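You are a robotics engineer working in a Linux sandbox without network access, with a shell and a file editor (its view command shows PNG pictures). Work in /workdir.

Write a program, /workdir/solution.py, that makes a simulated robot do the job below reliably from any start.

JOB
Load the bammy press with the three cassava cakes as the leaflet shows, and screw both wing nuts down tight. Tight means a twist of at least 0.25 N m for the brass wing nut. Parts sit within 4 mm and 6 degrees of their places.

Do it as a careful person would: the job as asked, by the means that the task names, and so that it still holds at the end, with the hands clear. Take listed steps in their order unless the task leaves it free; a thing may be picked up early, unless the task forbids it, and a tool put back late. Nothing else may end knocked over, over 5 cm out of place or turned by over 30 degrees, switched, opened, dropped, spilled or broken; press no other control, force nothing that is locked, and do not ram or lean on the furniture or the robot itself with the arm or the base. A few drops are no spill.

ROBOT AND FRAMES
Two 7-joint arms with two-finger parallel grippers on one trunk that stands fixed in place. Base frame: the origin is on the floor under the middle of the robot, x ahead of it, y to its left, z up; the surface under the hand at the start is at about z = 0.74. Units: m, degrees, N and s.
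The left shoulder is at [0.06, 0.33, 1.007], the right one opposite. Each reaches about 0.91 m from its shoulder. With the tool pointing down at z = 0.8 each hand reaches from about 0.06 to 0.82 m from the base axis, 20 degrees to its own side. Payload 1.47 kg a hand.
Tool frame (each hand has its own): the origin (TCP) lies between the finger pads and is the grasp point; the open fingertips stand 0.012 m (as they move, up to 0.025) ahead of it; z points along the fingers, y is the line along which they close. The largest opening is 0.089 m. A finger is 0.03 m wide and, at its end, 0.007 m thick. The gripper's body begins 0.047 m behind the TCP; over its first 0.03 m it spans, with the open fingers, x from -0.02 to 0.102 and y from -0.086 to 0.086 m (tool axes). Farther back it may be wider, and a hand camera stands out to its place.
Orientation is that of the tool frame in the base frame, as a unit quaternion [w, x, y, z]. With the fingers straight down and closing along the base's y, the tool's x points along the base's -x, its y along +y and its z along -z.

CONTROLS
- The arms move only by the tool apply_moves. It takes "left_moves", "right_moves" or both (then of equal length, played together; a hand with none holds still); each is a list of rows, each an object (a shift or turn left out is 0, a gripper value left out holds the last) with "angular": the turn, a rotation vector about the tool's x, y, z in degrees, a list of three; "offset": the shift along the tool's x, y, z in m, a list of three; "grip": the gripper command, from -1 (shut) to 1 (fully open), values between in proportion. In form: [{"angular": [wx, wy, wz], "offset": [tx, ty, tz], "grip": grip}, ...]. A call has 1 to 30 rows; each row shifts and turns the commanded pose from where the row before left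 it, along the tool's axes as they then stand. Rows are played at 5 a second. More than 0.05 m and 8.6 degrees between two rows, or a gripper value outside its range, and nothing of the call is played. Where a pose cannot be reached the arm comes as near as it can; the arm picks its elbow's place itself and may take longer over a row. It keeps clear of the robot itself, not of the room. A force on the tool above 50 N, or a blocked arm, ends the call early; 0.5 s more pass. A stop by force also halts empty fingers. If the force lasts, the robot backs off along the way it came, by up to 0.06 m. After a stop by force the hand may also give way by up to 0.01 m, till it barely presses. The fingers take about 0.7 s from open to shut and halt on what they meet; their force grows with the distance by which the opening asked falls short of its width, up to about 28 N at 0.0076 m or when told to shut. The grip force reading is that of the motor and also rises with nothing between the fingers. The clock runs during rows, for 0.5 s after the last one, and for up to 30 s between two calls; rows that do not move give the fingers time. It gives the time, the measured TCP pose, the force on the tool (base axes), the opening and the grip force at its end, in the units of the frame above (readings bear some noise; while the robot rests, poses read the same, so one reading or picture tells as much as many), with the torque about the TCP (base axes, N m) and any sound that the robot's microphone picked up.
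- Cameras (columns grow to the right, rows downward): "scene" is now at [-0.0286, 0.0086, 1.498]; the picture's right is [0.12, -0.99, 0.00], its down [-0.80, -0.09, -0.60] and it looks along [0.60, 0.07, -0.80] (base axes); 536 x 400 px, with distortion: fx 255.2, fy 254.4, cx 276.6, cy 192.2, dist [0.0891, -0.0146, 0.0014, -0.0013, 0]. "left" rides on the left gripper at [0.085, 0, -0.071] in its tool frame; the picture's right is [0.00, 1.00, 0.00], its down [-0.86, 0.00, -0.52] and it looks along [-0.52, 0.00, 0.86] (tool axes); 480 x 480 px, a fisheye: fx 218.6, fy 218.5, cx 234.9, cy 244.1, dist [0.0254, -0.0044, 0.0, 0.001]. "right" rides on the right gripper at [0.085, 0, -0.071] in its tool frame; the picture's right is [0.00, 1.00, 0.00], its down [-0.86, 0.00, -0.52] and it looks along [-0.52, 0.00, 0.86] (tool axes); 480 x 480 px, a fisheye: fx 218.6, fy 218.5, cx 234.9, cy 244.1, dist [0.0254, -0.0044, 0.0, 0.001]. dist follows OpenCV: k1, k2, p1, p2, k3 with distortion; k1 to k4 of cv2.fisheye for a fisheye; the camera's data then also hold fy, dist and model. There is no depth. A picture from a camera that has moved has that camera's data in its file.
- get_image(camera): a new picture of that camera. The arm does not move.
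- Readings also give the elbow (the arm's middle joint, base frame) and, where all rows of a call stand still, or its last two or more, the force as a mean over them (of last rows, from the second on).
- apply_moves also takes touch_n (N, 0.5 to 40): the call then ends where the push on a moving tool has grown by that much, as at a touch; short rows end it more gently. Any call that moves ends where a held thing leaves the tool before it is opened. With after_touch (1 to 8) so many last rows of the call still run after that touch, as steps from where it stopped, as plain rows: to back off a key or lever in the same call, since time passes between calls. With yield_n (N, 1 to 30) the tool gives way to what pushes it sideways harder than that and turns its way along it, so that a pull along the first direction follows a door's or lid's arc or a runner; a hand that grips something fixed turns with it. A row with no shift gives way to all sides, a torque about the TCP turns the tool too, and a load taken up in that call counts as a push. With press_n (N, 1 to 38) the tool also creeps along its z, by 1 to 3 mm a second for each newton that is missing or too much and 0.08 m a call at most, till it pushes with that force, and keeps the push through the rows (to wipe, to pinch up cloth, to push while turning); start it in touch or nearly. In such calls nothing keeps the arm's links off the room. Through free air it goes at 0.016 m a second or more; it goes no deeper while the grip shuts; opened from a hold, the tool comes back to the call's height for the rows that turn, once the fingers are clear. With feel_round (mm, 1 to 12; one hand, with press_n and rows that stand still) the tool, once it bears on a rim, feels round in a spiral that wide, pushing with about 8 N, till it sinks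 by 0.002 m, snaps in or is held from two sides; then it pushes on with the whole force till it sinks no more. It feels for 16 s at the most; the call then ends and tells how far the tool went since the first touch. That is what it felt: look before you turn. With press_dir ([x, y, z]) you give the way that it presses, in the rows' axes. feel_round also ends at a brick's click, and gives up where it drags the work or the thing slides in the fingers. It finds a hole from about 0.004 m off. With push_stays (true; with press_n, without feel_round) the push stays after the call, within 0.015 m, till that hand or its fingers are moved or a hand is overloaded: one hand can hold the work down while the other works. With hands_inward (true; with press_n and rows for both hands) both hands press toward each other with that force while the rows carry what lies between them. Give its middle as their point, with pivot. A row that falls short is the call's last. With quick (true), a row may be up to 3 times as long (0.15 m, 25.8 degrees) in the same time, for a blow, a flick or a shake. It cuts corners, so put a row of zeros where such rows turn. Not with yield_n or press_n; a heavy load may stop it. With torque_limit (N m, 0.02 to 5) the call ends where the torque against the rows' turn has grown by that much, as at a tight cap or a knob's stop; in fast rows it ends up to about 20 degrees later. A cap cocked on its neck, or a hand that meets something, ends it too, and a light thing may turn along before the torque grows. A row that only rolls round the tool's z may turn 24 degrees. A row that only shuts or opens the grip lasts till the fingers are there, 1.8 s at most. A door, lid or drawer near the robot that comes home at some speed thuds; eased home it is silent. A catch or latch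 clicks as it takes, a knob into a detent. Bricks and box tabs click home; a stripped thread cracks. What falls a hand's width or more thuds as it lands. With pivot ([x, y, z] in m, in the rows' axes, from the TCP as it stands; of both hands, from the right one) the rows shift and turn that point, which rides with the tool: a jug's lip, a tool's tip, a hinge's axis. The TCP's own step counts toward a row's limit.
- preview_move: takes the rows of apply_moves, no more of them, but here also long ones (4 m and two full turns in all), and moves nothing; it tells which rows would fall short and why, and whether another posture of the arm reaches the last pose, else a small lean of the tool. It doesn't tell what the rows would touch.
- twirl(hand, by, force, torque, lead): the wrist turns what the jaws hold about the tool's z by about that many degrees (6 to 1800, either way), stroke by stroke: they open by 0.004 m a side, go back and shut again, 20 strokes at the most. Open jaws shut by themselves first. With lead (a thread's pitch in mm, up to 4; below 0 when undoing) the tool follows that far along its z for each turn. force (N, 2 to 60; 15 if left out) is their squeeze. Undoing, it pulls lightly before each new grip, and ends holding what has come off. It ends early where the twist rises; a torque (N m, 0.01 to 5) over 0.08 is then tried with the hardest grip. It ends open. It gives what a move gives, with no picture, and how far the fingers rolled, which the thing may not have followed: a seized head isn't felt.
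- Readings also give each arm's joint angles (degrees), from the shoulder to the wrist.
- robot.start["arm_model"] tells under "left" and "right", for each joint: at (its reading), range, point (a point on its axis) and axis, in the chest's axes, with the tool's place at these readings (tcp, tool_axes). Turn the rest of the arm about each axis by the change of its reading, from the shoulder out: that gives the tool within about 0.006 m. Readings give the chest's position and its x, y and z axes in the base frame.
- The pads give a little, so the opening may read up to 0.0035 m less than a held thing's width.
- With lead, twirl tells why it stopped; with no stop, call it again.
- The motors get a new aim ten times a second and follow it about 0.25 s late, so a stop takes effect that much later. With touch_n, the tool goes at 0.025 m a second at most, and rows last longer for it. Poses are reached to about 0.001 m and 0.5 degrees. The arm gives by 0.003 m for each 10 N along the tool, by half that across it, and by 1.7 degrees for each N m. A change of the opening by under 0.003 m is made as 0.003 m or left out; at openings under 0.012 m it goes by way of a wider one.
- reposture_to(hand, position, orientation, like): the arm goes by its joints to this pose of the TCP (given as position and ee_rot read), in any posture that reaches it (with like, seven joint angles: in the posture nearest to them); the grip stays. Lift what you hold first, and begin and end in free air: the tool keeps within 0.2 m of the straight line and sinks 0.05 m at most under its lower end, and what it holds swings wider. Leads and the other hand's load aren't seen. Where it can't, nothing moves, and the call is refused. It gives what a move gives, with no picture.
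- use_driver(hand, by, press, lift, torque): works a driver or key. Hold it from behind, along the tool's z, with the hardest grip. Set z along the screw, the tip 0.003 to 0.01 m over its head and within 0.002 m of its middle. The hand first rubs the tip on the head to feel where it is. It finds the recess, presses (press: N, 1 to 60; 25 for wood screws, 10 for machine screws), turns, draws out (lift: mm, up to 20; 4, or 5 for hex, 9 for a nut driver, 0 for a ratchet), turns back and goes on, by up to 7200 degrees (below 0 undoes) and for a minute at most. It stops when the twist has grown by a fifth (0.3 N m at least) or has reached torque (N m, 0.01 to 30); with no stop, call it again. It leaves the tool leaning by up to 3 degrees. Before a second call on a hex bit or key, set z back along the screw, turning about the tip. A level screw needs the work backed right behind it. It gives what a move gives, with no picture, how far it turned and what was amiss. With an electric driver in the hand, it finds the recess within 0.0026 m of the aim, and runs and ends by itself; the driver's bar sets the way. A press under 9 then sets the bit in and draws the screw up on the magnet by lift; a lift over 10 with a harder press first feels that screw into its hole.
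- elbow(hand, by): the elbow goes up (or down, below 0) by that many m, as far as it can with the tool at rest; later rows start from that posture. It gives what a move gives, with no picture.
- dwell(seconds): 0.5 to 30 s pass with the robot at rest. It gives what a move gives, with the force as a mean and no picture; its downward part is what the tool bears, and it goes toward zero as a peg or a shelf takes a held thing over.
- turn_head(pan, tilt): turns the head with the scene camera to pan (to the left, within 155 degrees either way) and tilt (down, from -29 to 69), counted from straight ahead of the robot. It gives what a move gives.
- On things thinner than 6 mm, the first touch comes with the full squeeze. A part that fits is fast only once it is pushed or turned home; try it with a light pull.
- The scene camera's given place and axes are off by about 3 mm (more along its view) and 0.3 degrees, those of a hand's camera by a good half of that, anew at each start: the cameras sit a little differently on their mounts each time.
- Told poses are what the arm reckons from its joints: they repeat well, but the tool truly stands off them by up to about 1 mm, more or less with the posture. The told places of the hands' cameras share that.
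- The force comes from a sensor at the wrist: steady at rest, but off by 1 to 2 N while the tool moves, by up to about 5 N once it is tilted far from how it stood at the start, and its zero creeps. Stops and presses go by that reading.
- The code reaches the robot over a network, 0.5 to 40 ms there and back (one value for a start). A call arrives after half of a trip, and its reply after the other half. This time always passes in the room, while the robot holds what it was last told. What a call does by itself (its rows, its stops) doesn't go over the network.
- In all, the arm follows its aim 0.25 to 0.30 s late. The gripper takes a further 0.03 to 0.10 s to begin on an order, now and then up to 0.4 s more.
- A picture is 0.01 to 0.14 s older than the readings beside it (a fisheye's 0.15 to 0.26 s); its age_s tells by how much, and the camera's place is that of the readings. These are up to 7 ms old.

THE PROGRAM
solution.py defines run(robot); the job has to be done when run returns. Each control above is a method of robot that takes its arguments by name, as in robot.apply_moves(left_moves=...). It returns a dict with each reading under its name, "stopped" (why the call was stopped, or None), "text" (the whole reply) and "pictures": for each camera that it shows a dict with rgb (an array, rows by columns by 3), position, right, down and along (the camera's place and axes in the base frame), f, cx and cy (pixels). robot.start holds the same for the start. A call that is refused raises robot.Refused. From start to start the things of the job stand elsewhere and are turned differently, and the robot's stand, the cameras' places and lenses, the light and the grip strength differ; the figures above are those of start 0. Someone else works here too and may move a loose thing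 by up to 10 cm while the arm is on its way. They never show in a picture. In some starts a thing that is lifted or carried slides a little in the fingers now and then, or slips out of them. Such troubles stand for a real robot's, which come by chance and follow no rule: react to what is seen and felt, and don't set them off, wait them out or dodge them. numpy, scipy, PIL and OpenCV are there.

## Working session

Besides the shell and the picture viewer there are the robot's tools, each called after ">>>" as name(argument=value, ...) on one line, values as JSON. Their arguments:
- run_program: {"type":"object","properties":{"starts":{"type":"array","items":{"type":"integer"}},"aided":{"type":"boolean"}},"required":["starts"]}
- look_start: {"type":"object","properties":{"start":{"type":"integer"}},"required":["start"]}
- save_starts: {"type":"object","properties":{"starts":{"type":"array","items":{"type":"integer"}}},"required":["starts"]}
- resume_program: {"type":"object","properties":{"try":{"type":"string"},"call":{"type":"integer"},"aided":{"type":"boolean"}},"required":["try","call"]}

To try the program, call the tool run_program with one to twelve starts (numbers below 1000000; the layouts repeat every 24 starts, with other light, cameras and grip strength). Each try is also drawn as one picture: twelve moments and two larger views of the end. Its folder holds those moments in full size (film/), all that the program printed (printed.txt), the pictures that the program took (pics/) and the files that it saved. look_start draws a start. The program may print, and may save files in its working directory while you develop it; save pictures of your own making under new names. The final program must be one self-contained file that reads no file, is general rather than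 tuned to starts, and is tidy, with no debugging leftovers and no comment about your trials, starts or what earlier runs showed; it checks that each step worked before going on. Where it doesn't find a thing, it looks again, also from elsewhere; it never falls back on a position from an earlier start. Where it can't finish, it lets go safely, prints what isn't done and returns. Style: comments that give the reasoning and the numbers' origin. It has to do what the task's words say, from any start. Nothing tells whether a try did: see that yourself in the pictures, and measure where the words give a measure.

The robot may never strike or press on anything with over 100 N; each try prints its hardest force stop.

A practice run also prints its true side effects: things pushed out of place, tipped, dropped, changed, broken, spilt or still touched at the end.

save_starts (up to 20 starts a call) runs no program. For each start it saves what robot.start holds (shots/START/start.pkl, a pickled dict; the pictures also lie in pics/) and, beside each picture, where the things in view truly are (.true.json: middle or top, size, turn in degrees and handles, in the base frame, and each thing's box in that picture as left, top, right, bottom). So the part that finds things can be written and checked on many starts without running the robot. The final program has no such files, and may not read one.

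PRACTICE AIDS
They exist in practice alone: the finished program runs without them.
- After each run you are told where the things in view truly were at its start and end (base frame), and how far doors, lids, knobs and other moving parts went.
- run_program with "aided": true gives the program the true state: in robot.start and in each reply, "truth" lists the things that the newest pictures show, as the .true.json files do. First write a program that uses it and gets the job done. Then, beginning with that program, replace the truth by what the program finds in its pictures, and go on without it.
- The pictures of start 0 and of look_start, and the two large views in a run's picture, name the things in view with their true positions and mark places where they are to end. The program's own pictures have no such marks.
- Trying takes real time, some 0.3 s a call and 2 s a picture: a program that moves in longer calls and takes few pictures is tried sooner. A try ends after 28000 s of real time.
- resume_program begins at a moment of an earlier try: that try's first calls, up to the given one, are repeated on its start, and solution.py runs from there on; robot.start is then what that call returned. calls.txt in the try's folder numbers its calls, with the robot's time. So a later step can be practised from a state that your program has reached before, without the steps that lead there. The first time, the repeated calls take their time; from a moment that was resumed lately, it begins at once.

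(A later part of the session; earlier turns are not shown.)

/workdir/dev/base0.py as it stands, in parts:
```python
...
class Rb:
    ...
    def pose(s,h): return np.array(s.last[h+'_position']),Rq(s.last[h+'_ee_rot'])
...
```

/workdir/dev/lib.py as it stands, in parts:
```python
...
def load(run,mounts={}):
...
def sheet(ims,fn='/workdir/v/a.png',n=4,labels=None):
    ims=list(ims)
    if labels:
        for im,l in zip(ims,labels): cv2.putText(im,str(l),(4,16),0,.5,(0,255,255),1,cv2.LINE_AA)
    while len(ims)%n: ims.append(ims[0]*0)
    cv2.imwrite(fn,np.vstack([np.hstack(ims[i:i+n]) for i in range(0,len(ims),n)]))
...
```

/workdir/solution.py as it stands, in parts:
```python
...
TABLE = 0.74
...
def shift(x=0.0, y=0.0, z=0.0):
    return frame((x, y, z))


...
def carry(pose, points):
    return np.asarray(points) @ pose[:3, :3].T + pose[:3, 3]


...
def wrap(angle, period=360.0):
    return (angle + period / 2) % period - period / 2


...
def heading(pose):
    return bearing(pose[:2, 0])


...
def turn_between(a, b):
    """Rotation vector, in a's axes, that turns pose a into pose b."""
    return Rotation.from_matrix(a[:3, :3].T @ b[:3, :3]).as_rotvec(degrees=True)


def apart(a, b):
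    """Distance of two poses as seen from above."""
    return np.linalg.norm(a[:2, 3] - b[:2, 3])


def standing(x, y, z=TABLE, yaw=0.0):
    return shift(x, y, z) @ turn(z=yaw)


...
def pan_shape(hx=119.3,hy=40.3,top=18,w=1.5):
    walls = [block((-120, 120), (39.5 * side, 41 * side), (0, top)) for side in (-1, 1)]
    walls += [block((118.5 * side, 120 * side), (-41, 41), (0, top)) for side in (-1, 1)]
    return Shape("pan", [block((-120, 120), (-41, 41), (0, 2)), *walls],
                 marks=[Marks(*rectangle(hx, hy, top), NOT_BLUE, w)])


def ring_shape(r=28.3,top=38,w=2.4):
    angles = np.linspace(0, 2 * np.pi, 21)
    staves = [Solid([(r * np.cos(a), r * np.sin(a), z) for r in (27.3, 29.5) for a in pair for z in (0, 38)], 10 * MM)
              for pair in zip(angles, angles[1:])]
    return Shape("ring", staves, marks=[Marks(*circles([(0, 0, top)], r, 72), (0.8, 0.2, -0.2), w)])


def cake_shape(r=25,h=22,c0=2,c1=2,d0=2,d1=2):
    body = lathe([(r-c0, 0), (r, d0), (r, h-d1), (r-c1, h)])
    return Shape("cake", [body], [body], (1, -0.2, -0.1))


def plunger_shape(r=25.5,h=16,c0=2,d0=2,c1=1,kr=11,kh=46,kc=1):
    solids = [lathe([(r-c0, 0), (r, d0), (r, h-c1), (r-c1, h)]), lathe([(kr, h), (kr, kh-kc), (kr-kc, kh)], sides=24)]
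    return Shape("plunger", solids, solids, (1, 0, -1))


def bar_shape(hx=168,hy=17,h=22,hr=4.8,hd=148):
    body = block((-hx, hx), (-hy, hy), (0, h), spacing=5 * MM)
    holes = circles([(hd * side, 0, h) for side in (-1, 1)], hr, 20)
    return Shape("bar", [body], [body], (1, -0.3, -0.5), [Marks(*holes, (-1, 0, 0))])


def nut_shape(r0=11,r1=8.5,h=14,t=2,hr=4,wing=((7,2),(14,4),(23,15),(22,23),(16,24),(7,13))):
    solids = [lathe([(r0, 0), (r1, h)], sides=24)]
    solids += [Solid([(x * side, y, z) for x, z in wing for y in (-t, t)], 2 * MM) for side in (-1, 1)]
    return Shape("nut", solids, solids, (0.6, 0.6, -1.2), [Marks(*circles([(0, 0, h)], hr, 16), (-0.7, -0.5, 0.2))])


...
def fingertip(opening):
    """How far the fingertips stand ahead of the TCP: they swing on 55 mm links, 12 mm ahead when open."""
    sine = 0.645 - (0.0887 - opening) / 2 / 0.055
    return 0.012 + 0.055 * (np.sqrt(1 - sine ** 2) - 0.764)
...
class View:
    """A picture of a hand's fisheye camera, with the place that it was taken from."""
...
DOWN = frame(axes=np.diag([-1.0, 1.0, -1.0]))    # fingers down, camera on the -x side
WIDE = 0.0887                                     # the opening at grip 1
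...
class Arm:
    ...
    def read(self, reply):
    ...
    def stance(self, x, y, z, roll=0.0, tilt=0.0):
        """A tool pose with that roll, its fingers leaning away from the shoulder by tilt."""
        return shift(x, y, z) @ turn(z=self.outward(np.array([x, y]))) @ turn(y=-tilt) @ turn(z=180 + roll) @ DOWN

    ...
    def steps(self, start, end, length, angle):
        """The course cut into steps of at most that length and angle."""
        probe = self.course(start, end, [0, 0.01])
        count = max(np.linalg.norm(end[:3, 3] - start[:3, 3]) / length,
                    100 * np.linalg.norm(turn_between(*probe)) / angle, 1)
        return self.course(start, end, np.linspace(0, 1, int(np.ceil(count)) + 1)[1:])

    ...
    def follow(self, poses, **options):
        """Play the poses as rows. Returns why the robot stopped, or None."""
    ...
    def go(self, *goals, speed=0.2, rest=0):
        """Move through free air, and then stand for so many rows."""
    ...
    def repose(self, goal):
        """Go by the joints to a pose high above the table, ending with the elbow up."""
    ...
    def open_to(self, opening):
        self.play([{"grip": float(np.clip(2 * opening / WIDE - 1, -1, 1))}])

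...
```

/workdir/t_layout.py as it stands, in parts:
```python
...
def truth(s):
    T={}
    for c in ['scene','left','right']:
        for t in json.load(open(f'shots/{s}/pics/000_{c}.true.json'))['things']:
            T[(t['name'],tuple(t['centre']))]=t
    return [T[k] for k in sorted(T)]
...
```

View /workdir/v/a.png

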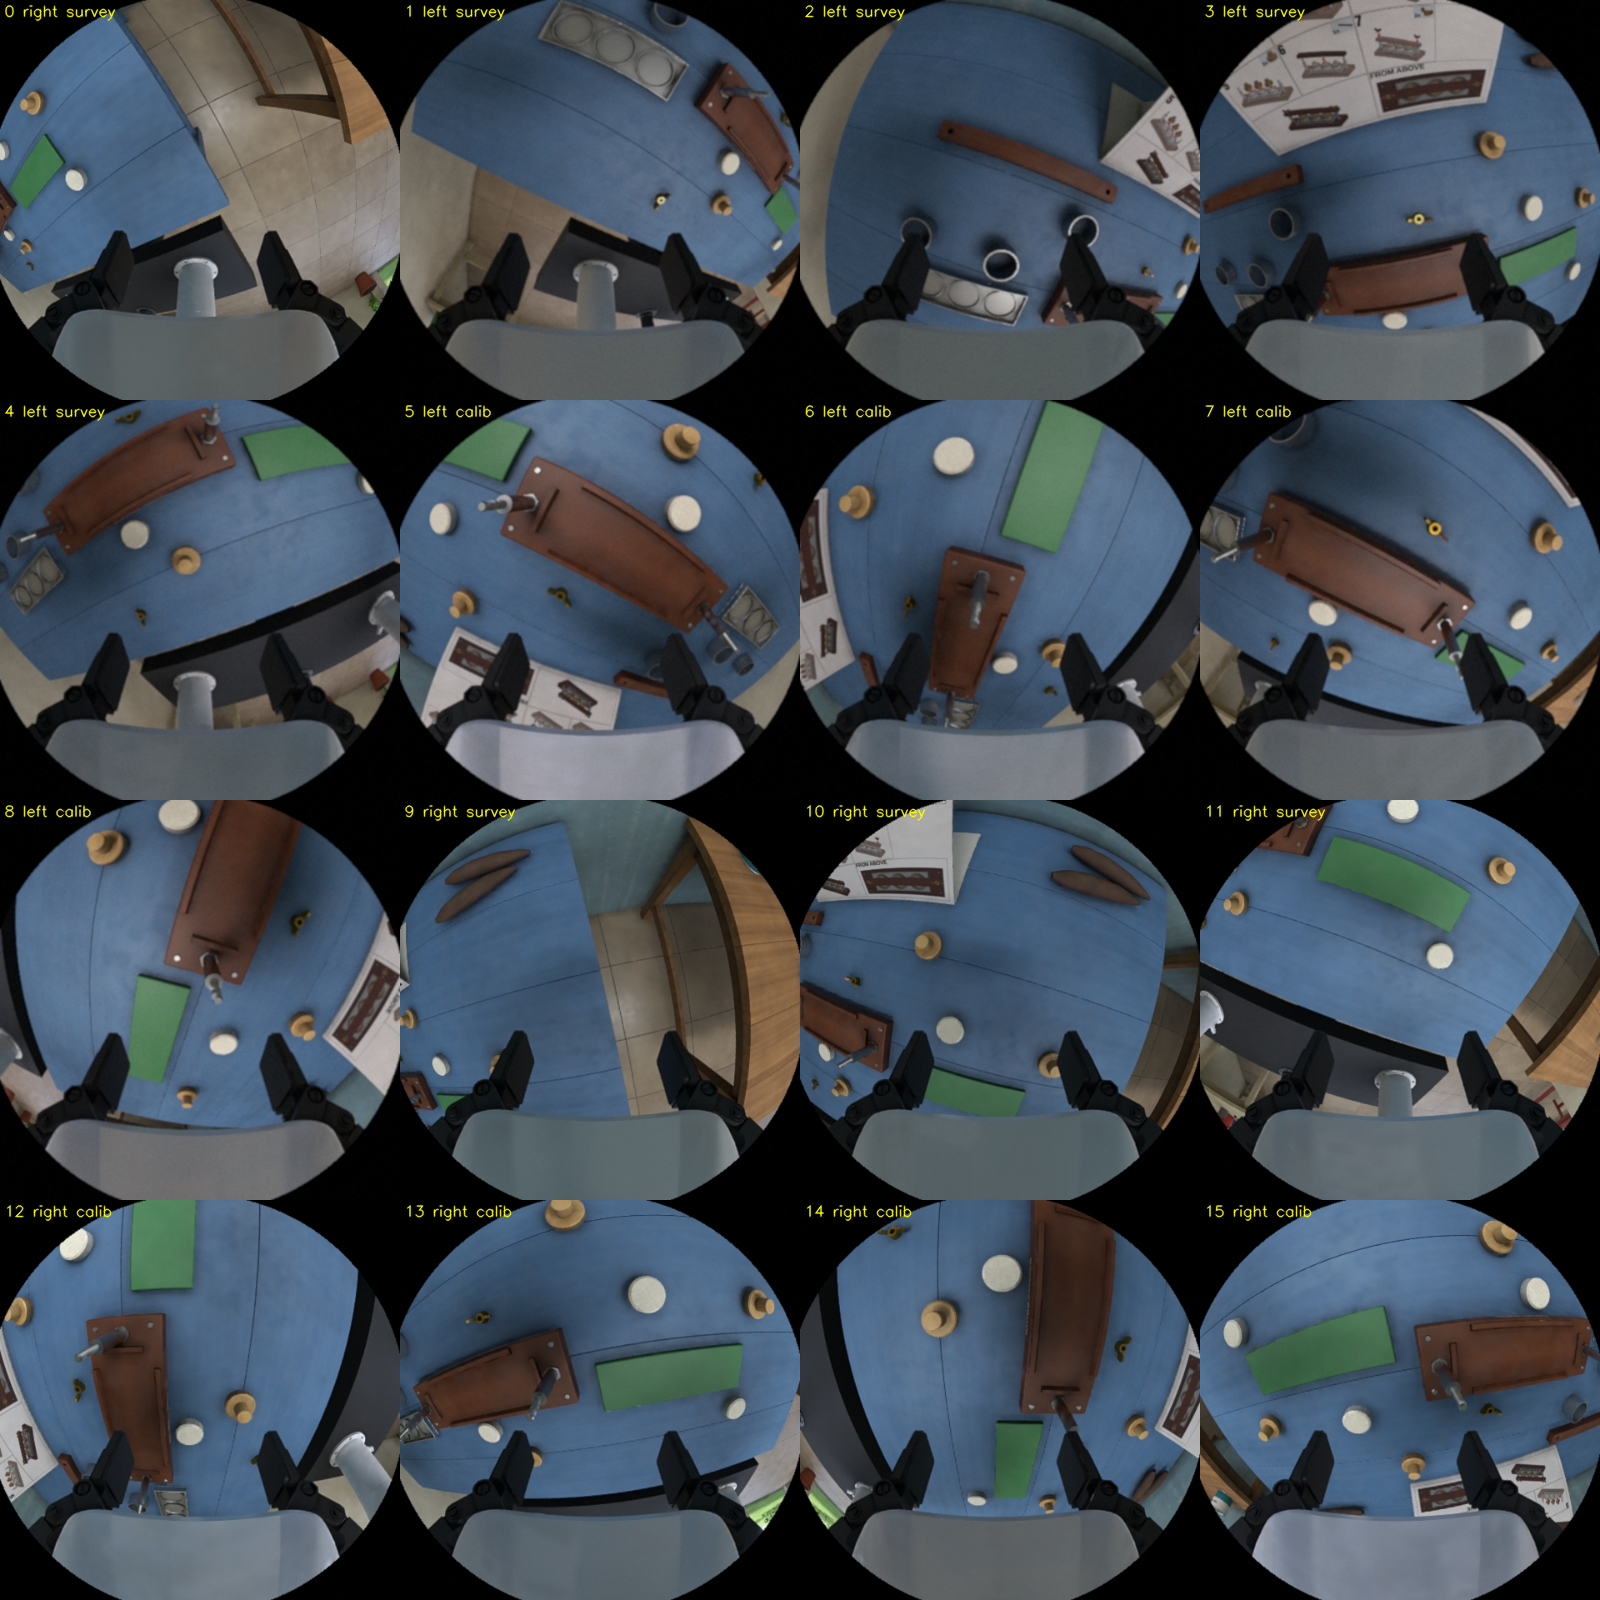

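```bash
cd /workdir && python3 - <<'E'
from t_layout import *
for t in truth(0): print(t)
print(pickle.load(open('dev/m0.pkl','rb')))
E
cat > dev/hook.py <<'E'

# ---- dev hook
import pickle, time, traceback
LOG=[]; T0=time.time(); DBG=open('debug.txt','w'); CALLS=[0]
np.set_printoptions(precision=2,suppress=True,linewidth=200)
def dbg(*a): print(*a,file=DBG,flush=True)
def look(self):
    self.read(self.robot.dwell(seconds=0.5))
    r=self.robot.get_image(camera=self.side); picture=r["pictures"][self.side]
    self.truth=r.get('truth')
    LOG.append(dict(tag=getattr(self,'tag',''),hand=self.side,pic=dict(picture),last={k:v for k,v in self.reply.items() if k not in('pictures','text','truth')},truth=r.get('truth'),mount=self.mount.copy()))
    LOG[-1]['pic']['png']=cv2.imencode('.png',LOG[-1]['pic'].pop('rgb'))[1]
    v=View(picture,self.pose,self.opening,self.mount); v.n=len(LOG)-1; v.truth=self.truth
    dbg(f'   pic {v.n} {self.side} t={self.reply["t"]}')
    return v
Arm.look=look
_run=run
def run(robot):
    try: _run(robot)
    except Exception: dbg(traceback.format_exc()); raise
    finally:
        pickle.dump(LOG,open('log.pkl','wb')); print('real time',round(time.time()-T0),'pictures',len(LOG))
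E
cat > dev/x_mech0.py <<'E'
MOUNT0=%s
PRESS=standing(.5881,.1184,TABLE,89.97)
SH={'drip pan':pan_shape(),'pierced ring':ring_shape(),'cassava cake':cake_shape(),'wooden plunger':plunger_shape(),'press bar':bar_shape(),'brass wing nut':nut_shape()}
def st(a,tag,g=None):
    dbg(tag,a.side,'t',a.reply['t'],'p',a.pose[:3,3]*1e3,'w %%.1f sq %%.1f'%%(a.opening*1e3,a.squeeze),'F',a.force,'T',a.torque,'' if g is None else ('err',(a.pose[:3,3]-g[:3,3])*1e3,turn_between(g,a.pose)),a.reply['stopped'] or '', [s for s in a.reply['text'].split('\n') if 'sound' in s.lower() or 'heard' in s.lower()])
def tool(x,y,z,cam): return standing(x,y,z,cam+180)@DOWN
def true(v,name,near):
    c=[t for t in v.truth if t['name']==name]; t=min(c,key=lambda t:np.hypot(t['centre'][0]-near[0],t['centre'][1]-near[1])); dbg('   truth',name,t['centre'],t['yaw'],t['tilt'],t['foot_top_z'])
    return standing(*t['centre'][:2],t['foot_top_z'][0],t['yaw'])
def exact(a,g):
    x,y,z,w=Rotation.from_matrix(g[:3,:3]).as_quat()
    a.read(a.robot.reposture_to(hand=a.side,position=g[:3,3].tolist(),orientation=[w,x,y,z],like=list(a.reply[a.side+'_joint angles'])))
def lower(a,g,n=5,step=.005):
    s=a.follow(a.steps(a.pose,g,step,3),touch_n=n); st(a,'lower',g); return s
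def pick(a,name,near,cam,tip,width,opening,close=None):
    a.repose(tool(*near,.96,cam if cam is not None else 0)); a.open_to(opening)
    a.go(tool(*near,.87,cam)); v=a.look(); p=true(v,name,near)
    if apart(p,standing(*near))>.01:
        near=p[:2,3]; a.go(tool(*near,.87,cam)); v=a.look(); p=true(v,name,near)
    if name in('drip pan','press bar','brass wing nut'): cam=cam+wrap(heading(p)-cam,180)
    g=tool(*p[:2,3],p[2,3]+tip+fingertip(width),cam)
    a.go(shift(z=.03)@g,rest=2); st(a,'above',shift(z=.03)@g); lower(a,g)
    for w in (close or [0]): a.open_to(w); st(a,'closed %%.1f'%%(w*1e3),g)
    a.go(shift(z=.03)@g,speed=.05); a.read(a.robot.dwell(seconds=.5)); st(a,'lifted'); v=a.look(); true(v,name,near)
    a.go(tool(*p[:2,3],.94,cam))
def place(a,name,at,cam,tip,width,opening,above=.03,n=4,extra=.002):
    g=tool(*at[:2],at[2]+tip+fingertip(width),cam)
    a.go(tool(*at[:2],.94,cam)); a.go(shift(z=above)@g,rest=2); st(a,'over',shift(z=above)@g)
    exact(a,shift(z=above)@g); st(a,'exact',shift(z=above)@g)
    v=a.look(); true(v,name,at)
    lower(a,shift(z=-extra)@g,n); a.read(a.robot.dwell(seconds=.5)); st(a,'down',g)
    a.open_to(opening); st(a,'opened',g); a.go(shift(z=.05)@g,speed=.1); v=a.look(); true(v,name,at)
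    a.go(tool(*at[:2],.94,cam))
def seat(k,z): return carry(PRESS,[.076*k,0,z])
def arms(robot):
    L,R=Arm(robot,'left'),Arm(robot,'right'); L.mount,R.mount=map(np.array,MOUNT0); return L,R
E
python3 - <<'E'
import pickle
m=pickle.load(open('/workdir/dev/m0.pkl','rb'))
s=open('/workdir/dev/x_mech0.py').read()%([[round(float(x),5) for x in m[0]],[round(float(x),5) for x in m[1]]],)
open('/workdir/dev/x_mech0.py','w').write(s)
E
cat > dev/x_mech1.py <<'E'
def run(robot):
    L,R=arms(robot)
    R.repose(R.stance(.36,-.5,1.0))
    pick(L,'drip pan',(.484,.473),-19,.009,.082,WIDE)
    place(L,'drip pan',seat(0,.03),-90,.009,.082,WIDE)
    for k,near in ((-1,(.503,.205)),(0,(.731,.406)),(1,(.46,.46))):
        if k==1: break
        pick(L,'pierced ring',near,(180 if k==-1 else 0)*0+(-90 if k==-1 else 0),.022,.059,.075)
        place(L,'pierced ring',seat(k,.032),90 if k==-1 else -90,.022,.059,.068)
    L.repose(L.stance(.36,.5,1.0))
    pick(R,'cassava cake',(.363,-.275),0,.011,.050,.065,[.056,.052,.049])
    place(R,'cassava cake',seat(-1,.032+.028),90,.011,.050,.062,extra=0)
    pick(R,'wooden plunger',(.69,-.141),0,.028,.0236,.045)
    place(R,'wooden plunger',seat(-1,.032+.022),90,.028,.0236,.04)
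E
cat src/[a-e]_*.py dev/x_mech0.py dev/x_mech1.py dev/hook.py > solution.py; python3 -c "import solution"; rm -f debug.txt
```

```text
{'name': 'brass wing nut', 'centre': [0.723, 0.491, 0.752], 'size': [0.046, 0.022, 0.024], 'yaw': -34.0, 'tilt': 0, 'foot_top_z': [0.74, 0.764], 'box': [410, 286, 421, 298]}
{'name': 'brass wing nut', 'centre': [0.798, -0.079, 0.752], 'size': [0.046, 0.022, 0.024], 'yaw': -146.0, 'tilt': 0, 'foot_top_z': [0.74, 0.764], 'box': [247, 316, 257, 329]}
{'name': 'cassava board', 'centre': [0.471, -0.192, 0.746], 'size': [0.26, 0.085, 0.012], 'yaw': -111.0, 'tilt': 0, 'foot_top_z': [0.74, 0.752], 'box': [143, 178, 270, 253]}
{'name': 'cassava cake', 'centre': [0.363, -0.275, 0.751], 'size': [0.05, 0.05, 0.022], 'yaw': -43.0, 'tilt': 0, 'foot_top_z': [0.74, 0.762], 'box': [146, 155, 174, 183]}
{'name': 'cassava cake', 'centre': [0.485, -0.184, 0.763], 'size': [0.05, 0.05, 0.022], 'yaw': -124.0, 'tilt': 0, 'foot_top_z': [0.752, 0.774], 'box': [196, 215, 221, 240]}
{'name': 'cassava cake', 'centre': [0.735, -0.341, 0.751], 'size': [0.05, 0.05, 0.022], 'yaw': 23.0, 'tilt': 0, 'foot_top_z': [0.74, 0.762], 'box': [156, 297, 170, 314]}
{'name': 'drip pan', 'centre': [0.484, 0.473, 0.749], 'size': [0.24, 0.082, 0.018], 'yaw': -19.0, 'tilt': 0, 'foot_top_z': [0.74, 0.758], 'box': [407, 179, 468, 268]}
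{'name': 'pierced ring', 'centre': [0.503, 0.205, 0.759], 'size': [0.059, 0.059, 0.038], 'yaw': 124.0, 'tilt': 0, 'foot_top_z': [0.74, 0.778], 'box': [361, 221, 388, 251]}
{'name': 'pierced ring', 'centre': [0.731, 0.406, 0.759], 'size': [0.059, 0.059, 0.038], 'yaw': -16.0, 'tilt': 0, 'foot_top_z': [0.74, 0.778], 'box': [387, 286, 409, 310]}
{'name': 'pierced ring', 'centre': [0.731, 0.635, 0.759], 'size': [0.059, 0.059, 0.038], 'yaw': 31.0, 'tilt': 0, 'foot_top_z': [0.74, 0.778], 'box': [429, 281, 447, 302]}
{'name': 'press bar', 'centre': [0.699, 0.102, 0.751], 'size': [0.336, 0.034, 0.022], 'yaw': -90.0, 'tilt': 0, 'foot_top_z': [0.74, 0.762], 'box': [258, 285, 372, 306]}
{'name': 'wooden plunger', 'centre': [0.41, 0.026, 0.763], 'size': [0.051, 0.051, 0.046], 'yaw': 43.0, 'tilt': 0, 'foot_top_z': [0.74, 0.786], 'box': [299, 179, 327, 206]}
{'name': 'wooden plunger', 'centre': [0.61, -0.407, 0.763], 'size': [0.051, 0.051, 0.046], 'yaw': -11.0, 'tilt': 0, 'foot_top_z': [0.74, 0.786], 'box': [117, 260, 138, 283]}
{'name': 'wooden plunger', 'centre': [0.69, -0.141, 0.763], 'size': [0.051, 0.051, 0.046], 'yaw': 129.0, 'tilt': 0, 'foot_top_z': [0.74, 0.786], 'box': [221, 287, 240, 309]}
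(array([ 0.00144046, -0.00034926, -0.00358315, -0.1646827 ,  0.26620228,
        0.03821073]), array([ 0.00093724,  0.00043755, -0.0009655 , -0.2888144 ,  0.1513895 ,
       -0.17833558]), array([[ 6.58429295e-04, -9.99999783e-01, -1.45567628e-09,
         5.88067663e-01],
       [ 9.99999783e-01,  6.58429295e-04,  3.94739325e-10,
         1.18475925e-01],
       [-3.93780780e-10, -1.45593587e-09,  1.00000000e+00,
         7.40000000e-01],
       [ 0.00000000e+00,  0.00000000e+00,  0.00000000e+00,
         1.00000000e+00]]))
```

```bash
cd /workdir && sed -i 's/(180 if k==-1 else 0)\*0+(-90 if k==-1 else 0)/0/' dev/x_mech1.py && cat src/[a-e]_*.py dev/x_mech0.py dev/x_mech1.py dev/hook.py > solution.py
```

```text
(no output)
```

>>> run_program(starts=[0], aided=true)

```text
start 0: the program crashed; ended at 19 s after 14 calls; force stops 0; side effects: none; picture: runs/008_start0/film.png
truly, at the start (base frame, m): drip pan middle [0.484, 0.473, 0.749], turned -19.0 degrees; pierced ring middle [0.731, 0.635, 0.759], turned 31.0 degrees; cassava cake middle [0.485, -0.184, 0.763], turned -124.0 degrees; wooden plunger middle [0.41, 0.026, 0.763], turned 43.0 degrees; pierced ring middle [0.731, 0.406, 0.759], turned -16.0 degrees; cassava cake middle [0.363, -0.275, 0.751], turned -43.0 degrees; wooden plunger middle [0.69, -0.141, 0.763], turned 129.0 degrees; pierced ring middle [0.503, 0.205, 0.759], turned 124.0 degrees; cassava cake middle [0.735, -0.341, 0.751], turned 23.0 degrees; wooden plunger middle [0.61, -0.407, 0.763], turned -11.0 degrees; press bar middle [0.699, 0.102, 0.751], turned -90.0 degrees; brass wing nut middle [0.723, 0.491, 0.752], turned -34.0 degrees; brass wing nut middle [0.798, -0.079, 0.752], turned -146.0 degrees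; cassava board middle [0.471, -0.192, 0.746], turned -111.0 degrees
truly, at the end (base frame, m): drip pan middle [0.482, 0.468, 0.749], turned -19.0 degrees; pierced ring middle [0.731, 0.635, 0.759], turned 31.0 degrees; cassava cake middle [0.485, -0.184, 0.763], turned -124.0 degrees; wooden plunger middle [0.41, 0.026, 0.763], turned 43.0 degrees; pierced ring middle [0.731, 0.406, 0.759], turned -16.0 degrees; cassava cake middle [0.363, -0.275, 0.751], turned -43.0 degrees; wooden plunger middle [0.69, -0.141, 0.763], turned 129.0 degrees; pierced ring middle [0.503, 0.205, 0.759], turned 124.0 degrees; cassava cake middle [0.735, -0.341, 0.751], turned 23.0 degrees; wooden plunger middle [0.61, -0.407, 0.763], turned -11.0 degrees; press bar middle [0.699, 0.102, 0.751], turned -90.0 degrees; brass wing nut middle [0.723, 0.491, 0.752], turned -34.0 degrees; brass wing nut middle [0.798, -0.079, 0.752], turned -146.0 degrees; cassava board middle [0.471, -0.192, 0.746], turned -111.0 degrees
real time 16 pictures 2
Traceback (most recent call last):
  File "solution.py", line 605, in run
    try: _run(robot)
         ~~~~^^^^^^^
  File "solution.py", line 576, in run
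    pick(L,'drip pan',(.484,.473),-19,.009,.082,WIDE)
    ~~~~^^^^^^^^^^^^^^^^^^^^^^^^^^^^^^^^^^^^^^^^^^^^^
  File "solution.py", line 561, in pick
    a.go(tool(*p[:2,3],.94,cam))
    ~~~~^^^^^^^^^^^^^^^^^^^^^^^^
  File "solution.py", line 517, in go
    raise Trouble(f"the {self.side} arm did not get where it was sent ({stopped})")
<run_path>.Trouble: the left arm did not get where it was sent (stopped in row 3 (left hand): the held thing left the tool; the commanded pose is now the measured one)
```

```bash
cd /workdir && cat runs/008_start0/debug.txt | cut -c1-330; cat runs/008_start0/calls.txt | cut -c1-200
```

```text
   pic 0 left t=9.4
   truth drip pan [0.484, 0.473, 0.749] -19.0 0 [0.74, 0.758]
above left t 10.8 p [484.1 472.6 793.3] w 88.7 sq 0.1 F [0.  0.  0.2] T [0.01 0.02 0.  ] ('err', array([ 0.1 , -0.4 , -0.32]), array([-0.09,  0.13, -0.24]))  []
lower left t 12.6 p [484.1 473.5 764.1] w 88.7 sq 0.0 F [-0.1 -0.1 -0.2] T [0.01 0.   0.  ] ('err', array([0.1 , 0.5 , 0.48]), array([ 0.32, -0.17,  0.34]))  []
closed 0.0 left t 14.1 p [484.1 473.4 764.2] w 82.1 sq 27.3 F [-0.1 -0.4  0.1] T [-0.08 -0.16 -0.08] ('err', array([0.1 , 0.4 , 0.58]), array([ 0.32, -0.17,  0.34]))  []
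lifted left t 16.3 p [483.8 473.  793.4] w 82.1 sq 27.8 F [-0.2  0.  -1.5] T [-0.01  0.   -0.02]   []
   pic 1 left t=17.3
   truth drip pan [0.484, 0.473, 0.778] -19.0 1 [0.769, 0.788]
Traceback (most recent call last):
  File "solution.py", line 605, in run
    try: _run(robot)
         ~~~~^^^^^^^
  File "solution.py", line 576, in run
    pick(L,'drip pan',(.484,.473),-19,.009,.082,WIDE)
    ~~~~^^^^^^^^^^^^^^^^^^^^^^^^^^^^^^^^^^^^^^^^^^^^^
  File "solution.py", line 561, in pick
    a.go(tool(*p[:2,3],.94,cam))
    ~~~~^^^^^^^^^^^^^^^^^^^^^^^^
  File "solution.py", line 517, in go
    raise Trouble(f"the {self.side} arm did not get where it was sent ({stopped})")
<run_path>.Trouble: the left arm did not get where it was sent (stopped in row 3 (left hand): the held thing left the tool; the commanded pose is now the measured one)

1 3.5 s reposture_to
2 6.3 s reposture_to
3 7.1 s apply_moves
4 8.4 s apply_moves
5 9.4 s dwell
6 9.4 s get_image
7 10.8 s apply_moves
8 12.6 s apply_moves
9 14.1 s apply_moves
10 15.2 s apply_moves
11 16.3 s dwell
12 17.3 s dwell
13 17.3 s get_image
14 18.6 s apply_moves
```

```bash
cd /workdir && ls runs/008_start0/pics runs/008_start0/film && python3 - <<'E'
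exec(open('/workdir/dev/lib.py').read())
V=load('008_start0')
ims=[cv2.resize(v.log['pic']['rgb'][...,::-1],(640,640)) for v in V]
sheet(ims,n=2)
E
```

```text
runs/008_start0/film:
00_0s.png
01_0s.png
02_6s.png
03_6s.png
04_6s.png
05_13s.png
06_13s.png
07_19s.png
08_19s.png
09_19s.png
10_19s.png
11_19s.png

runs/008_start0/pics:
000_left.json
000_left.png
000_right.json
000_right.png
000_scene.json
000_scene.png
007_left.json
007_left.png
015_left.json
015_left.png
```

View /workdir/v/a.png

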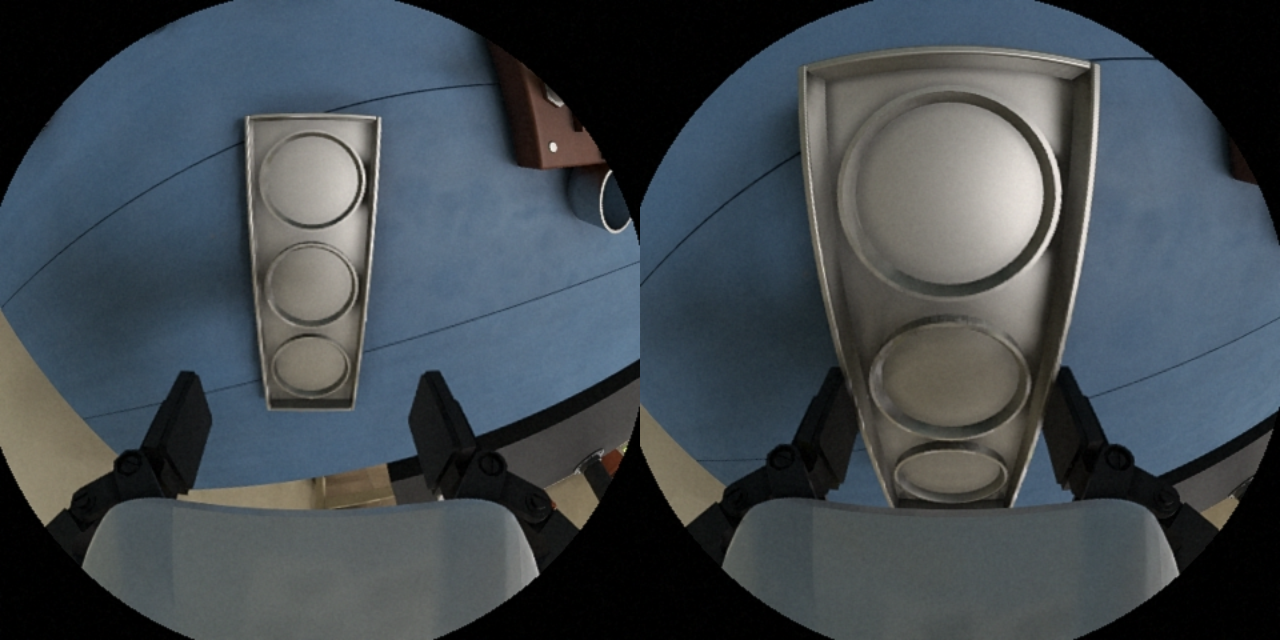

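```bash
cd /workdir && cat > dev/x_mech1.py <<'E'
def move(a,name,near,cam,tip,width,opening,at,cam2,opening2,close=None,**k):
    for i in range(3):
        try:
            pick(a,name,near,cam,tip,width,opening,close); place(a,name,at,cam2,tip,width,opening2,**k); return
        except Trouble as e:
            dbg('TROUBLE',e,a.reply['text'][:600]); st(a,'lost'); a.go(shift(z=.96-a.pose[2,3])@a.pose); v=a.look()
            c=[t for t in v.truth if t['name']==name]; t=min(c,key=lambda t:np.hypot(*(t['centre'][:2]-a.pose[:2,3]))); dbg(t); near=t['centre'][:2]
def run(robot):
    L,R=arms(robot)
    R.repose(R.stance(.36,-.5,1.0))
    move(L,'drip pan',(.484,.473),-19,.009,.082,WIDE,seat(0,.03),-90,WIDE)
    for k,near in ((-1,(.503,.205)),(0,(.731,.406))):
        move(L,'pierced ring',near,0,.022,.059,.075,seat(k,.032),90 if k==-1 else -90,.068)
    L.repose(L.stance(.36,.5,1.0))
    move(R,'cassava cake',(.363,-.275),0,.011,.050,.065,seat(-1,.032+.028),90,.062,[.056,.052,.049],extra=0)
    move(R,'wooden plunger',(.69,-.141),0,.028,.0236,.045,seat(-1,.032+.022),90,.04)
E
cat src/[a-e]_*.py dev/x_mech0.py dev/x_mech1.py dev/hook.py > solution.py
```

```text
(no output)
```

>>> run_program(starts=[0,24], aided=true)

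```text
start 0: the program ran to its end; ended at 151 s after 129 calls; force stops 0; side effects: none; picture: runs/009_start0/film.png
truly, at the start (base frame, m): drip pan middle [0.484, 0.473, 0.749], turned -19.0 degrees; pierced ring middle [0.731, 0.635, 0.759], turned 31.0 degrees; cassava cake middle [0.485, -0.184, 0.763], turned -124.0 degrees; wooden plunger middle [0.41, 0.026, 0.763], turned 43.0 degrees; pierced ring middle [0.731, 0.406, 0.759], turned -16.0 degrees; cassava cake middle [0.363, -0.275, 0.751], turned -43.0 degrees; wooden plunger middle [0.69, -0.141, 0.763], turned 129.0 degrees; pierced ring middle [0.503, 0.205, 0.759], turned 124.0 degrees; cassava cake middle [0.735, -0.341, 0.751], turned 23.0 degrees; wooden plunger middle [0.61, -0.407, 0.763], turned -11.0 degrees; press bar middle [0.699, 0.102, 0.751], turned -90.0 degrees; brass wing nut middle [0.723, 0.491, 0.752], turned -34.0 degrees; brass wing nut middle [0.798, -0.079, 0.752], turned -146.0 degrees; cassava board middle [0.471, -0.192, 0.746], turned -111.0 degrees
truly, at the end (base frame, m): drip pan middle [0.589, 0.119, 0.779], turned -90.0 degrees; pierced ring middle [0.731, 0.635, 0.759], turned 31.0 degrees; cassava cake middle [0.485, -0.184, 0.763], turned -124.0 degrees; wooden plunger middle [0.41, 0.026, 0.763], turned 43.0 degrees; pierced ring middle [0.588, 0.119, 0.793], turned -106.0 degrees; cassava cake middle [0.359, -0.188, 0.751], turned -43.0 degrees; wooden plunger middle [0.588, 0.043, 0.797], turned -147.0 degrees; pierced ring middle [0.588, 0.043, 0.793], turned -146.0 degrees; cassava cake middle [0.735, -0.341, 0.751], turned 23.0 degrees; wooden plunger middle [0.61, -0.407, 0.763], turned -11.0 degrees; press bar middle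 [0.699, 0.102, 0.751], turned -90.0 degrees; brass wing nut middle [0.723, 0.491, 0.752], turned -34.0 degrees; brass wing nut middle [0.798, -0.079, 0.752], turned -146.0 degrees; cassava board middle [0.471, -0.192, 0.746], turned -111.0 degrees; leaflet middle [0.976, 0.208, 0.873], turned -97.0 degrees
real time 188 pictures 20

start 24: the program ran to its end; ended at 149 s after 129 calls; force stops 0; side effects: none; picture: runs/009_start24/film.png
truly, at the start (base frame, m): drip pan middle [0.484, 0.473, 0.749], turned -19.0 degrees; pierced ring middle [0.731, 0.635, 0.759], turned 31.0 degrees; cassava cake middle [0.485, -0.184, 0.763], turned -124.0 degrees; wooden plunger middle [0.41, 0.026, 0.763], turned 43.0 degrees; pierced ring middle [0.731, 0.406, 0.759], turned -16.0 degrees; cassava cake middle [0.363, -0.275, 0.751], turned -43.0 degrees; wooden plunger middle [0.69, -0.141, 0.763], turned 129.0 degrees; pierced ring middle [0.503, 0.205, 0.759], turned 124.0 degrees; cassava cake middle [0.735, -0.341, 0.751], turned 23.0 degrees; wooden plunger middle [0.61, -0.407, 0.763], turned -11.0 degrees; press bar middle [0.699, 0.102, 0.751], turned -90.0 degrees; brass wing nut middle [0.723, 0.491, 0.752], turned -34.0 degrees; brass wing nut middle [0.798, -0.079, 0.752], turned -146.0 degrees; cassava board middle [0.471, -0.192, 0.746], turned -111.0 degrees
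truly, at the end (base frame, m): drip pan middle [0.589, 0.119, 0.779], turned -90.0 degrees; pierced ring middle [0.731, 0.635, 0.759], turned 31.0 degrees; cassava cake middle [0.485, -0.184, 0.763], turned -124.0 degrees; wooden plunger middle [0.41, 0.026, 0.763], turned 43.0 degrees; pierced ring middle [0.589, 0.119, 0.793], turned -106.0 degrees; wooden plunger middle [0.588, 0.043, 0.819], turned -141.0 degrees; pierced ring middle [0.588, 0.042, 0.793], turned -146.0 degrees; cassava cake middle [0.735, -0.341, 0.751], turned 23.0 degrees; wooden plunger middle [0.61, -0.407, 0.763], turned -11.0 degrees; press bar middle [0.699, 0.102, 0.751], turned -90.0 degrees; brass wing nut middle [0.723, 0.491, 0.752], turned -34.0 degrees; brass wing nut middle [0.798, -0.079, 0.752], turned -146.0 degrees; cassava board middle [0.471, -0.192, 0.746], turned -111.0 degrees; leaflet middle [0.976, 0.207, 0.873], turned -97.0 degrees
real time 187 pictures 20
```

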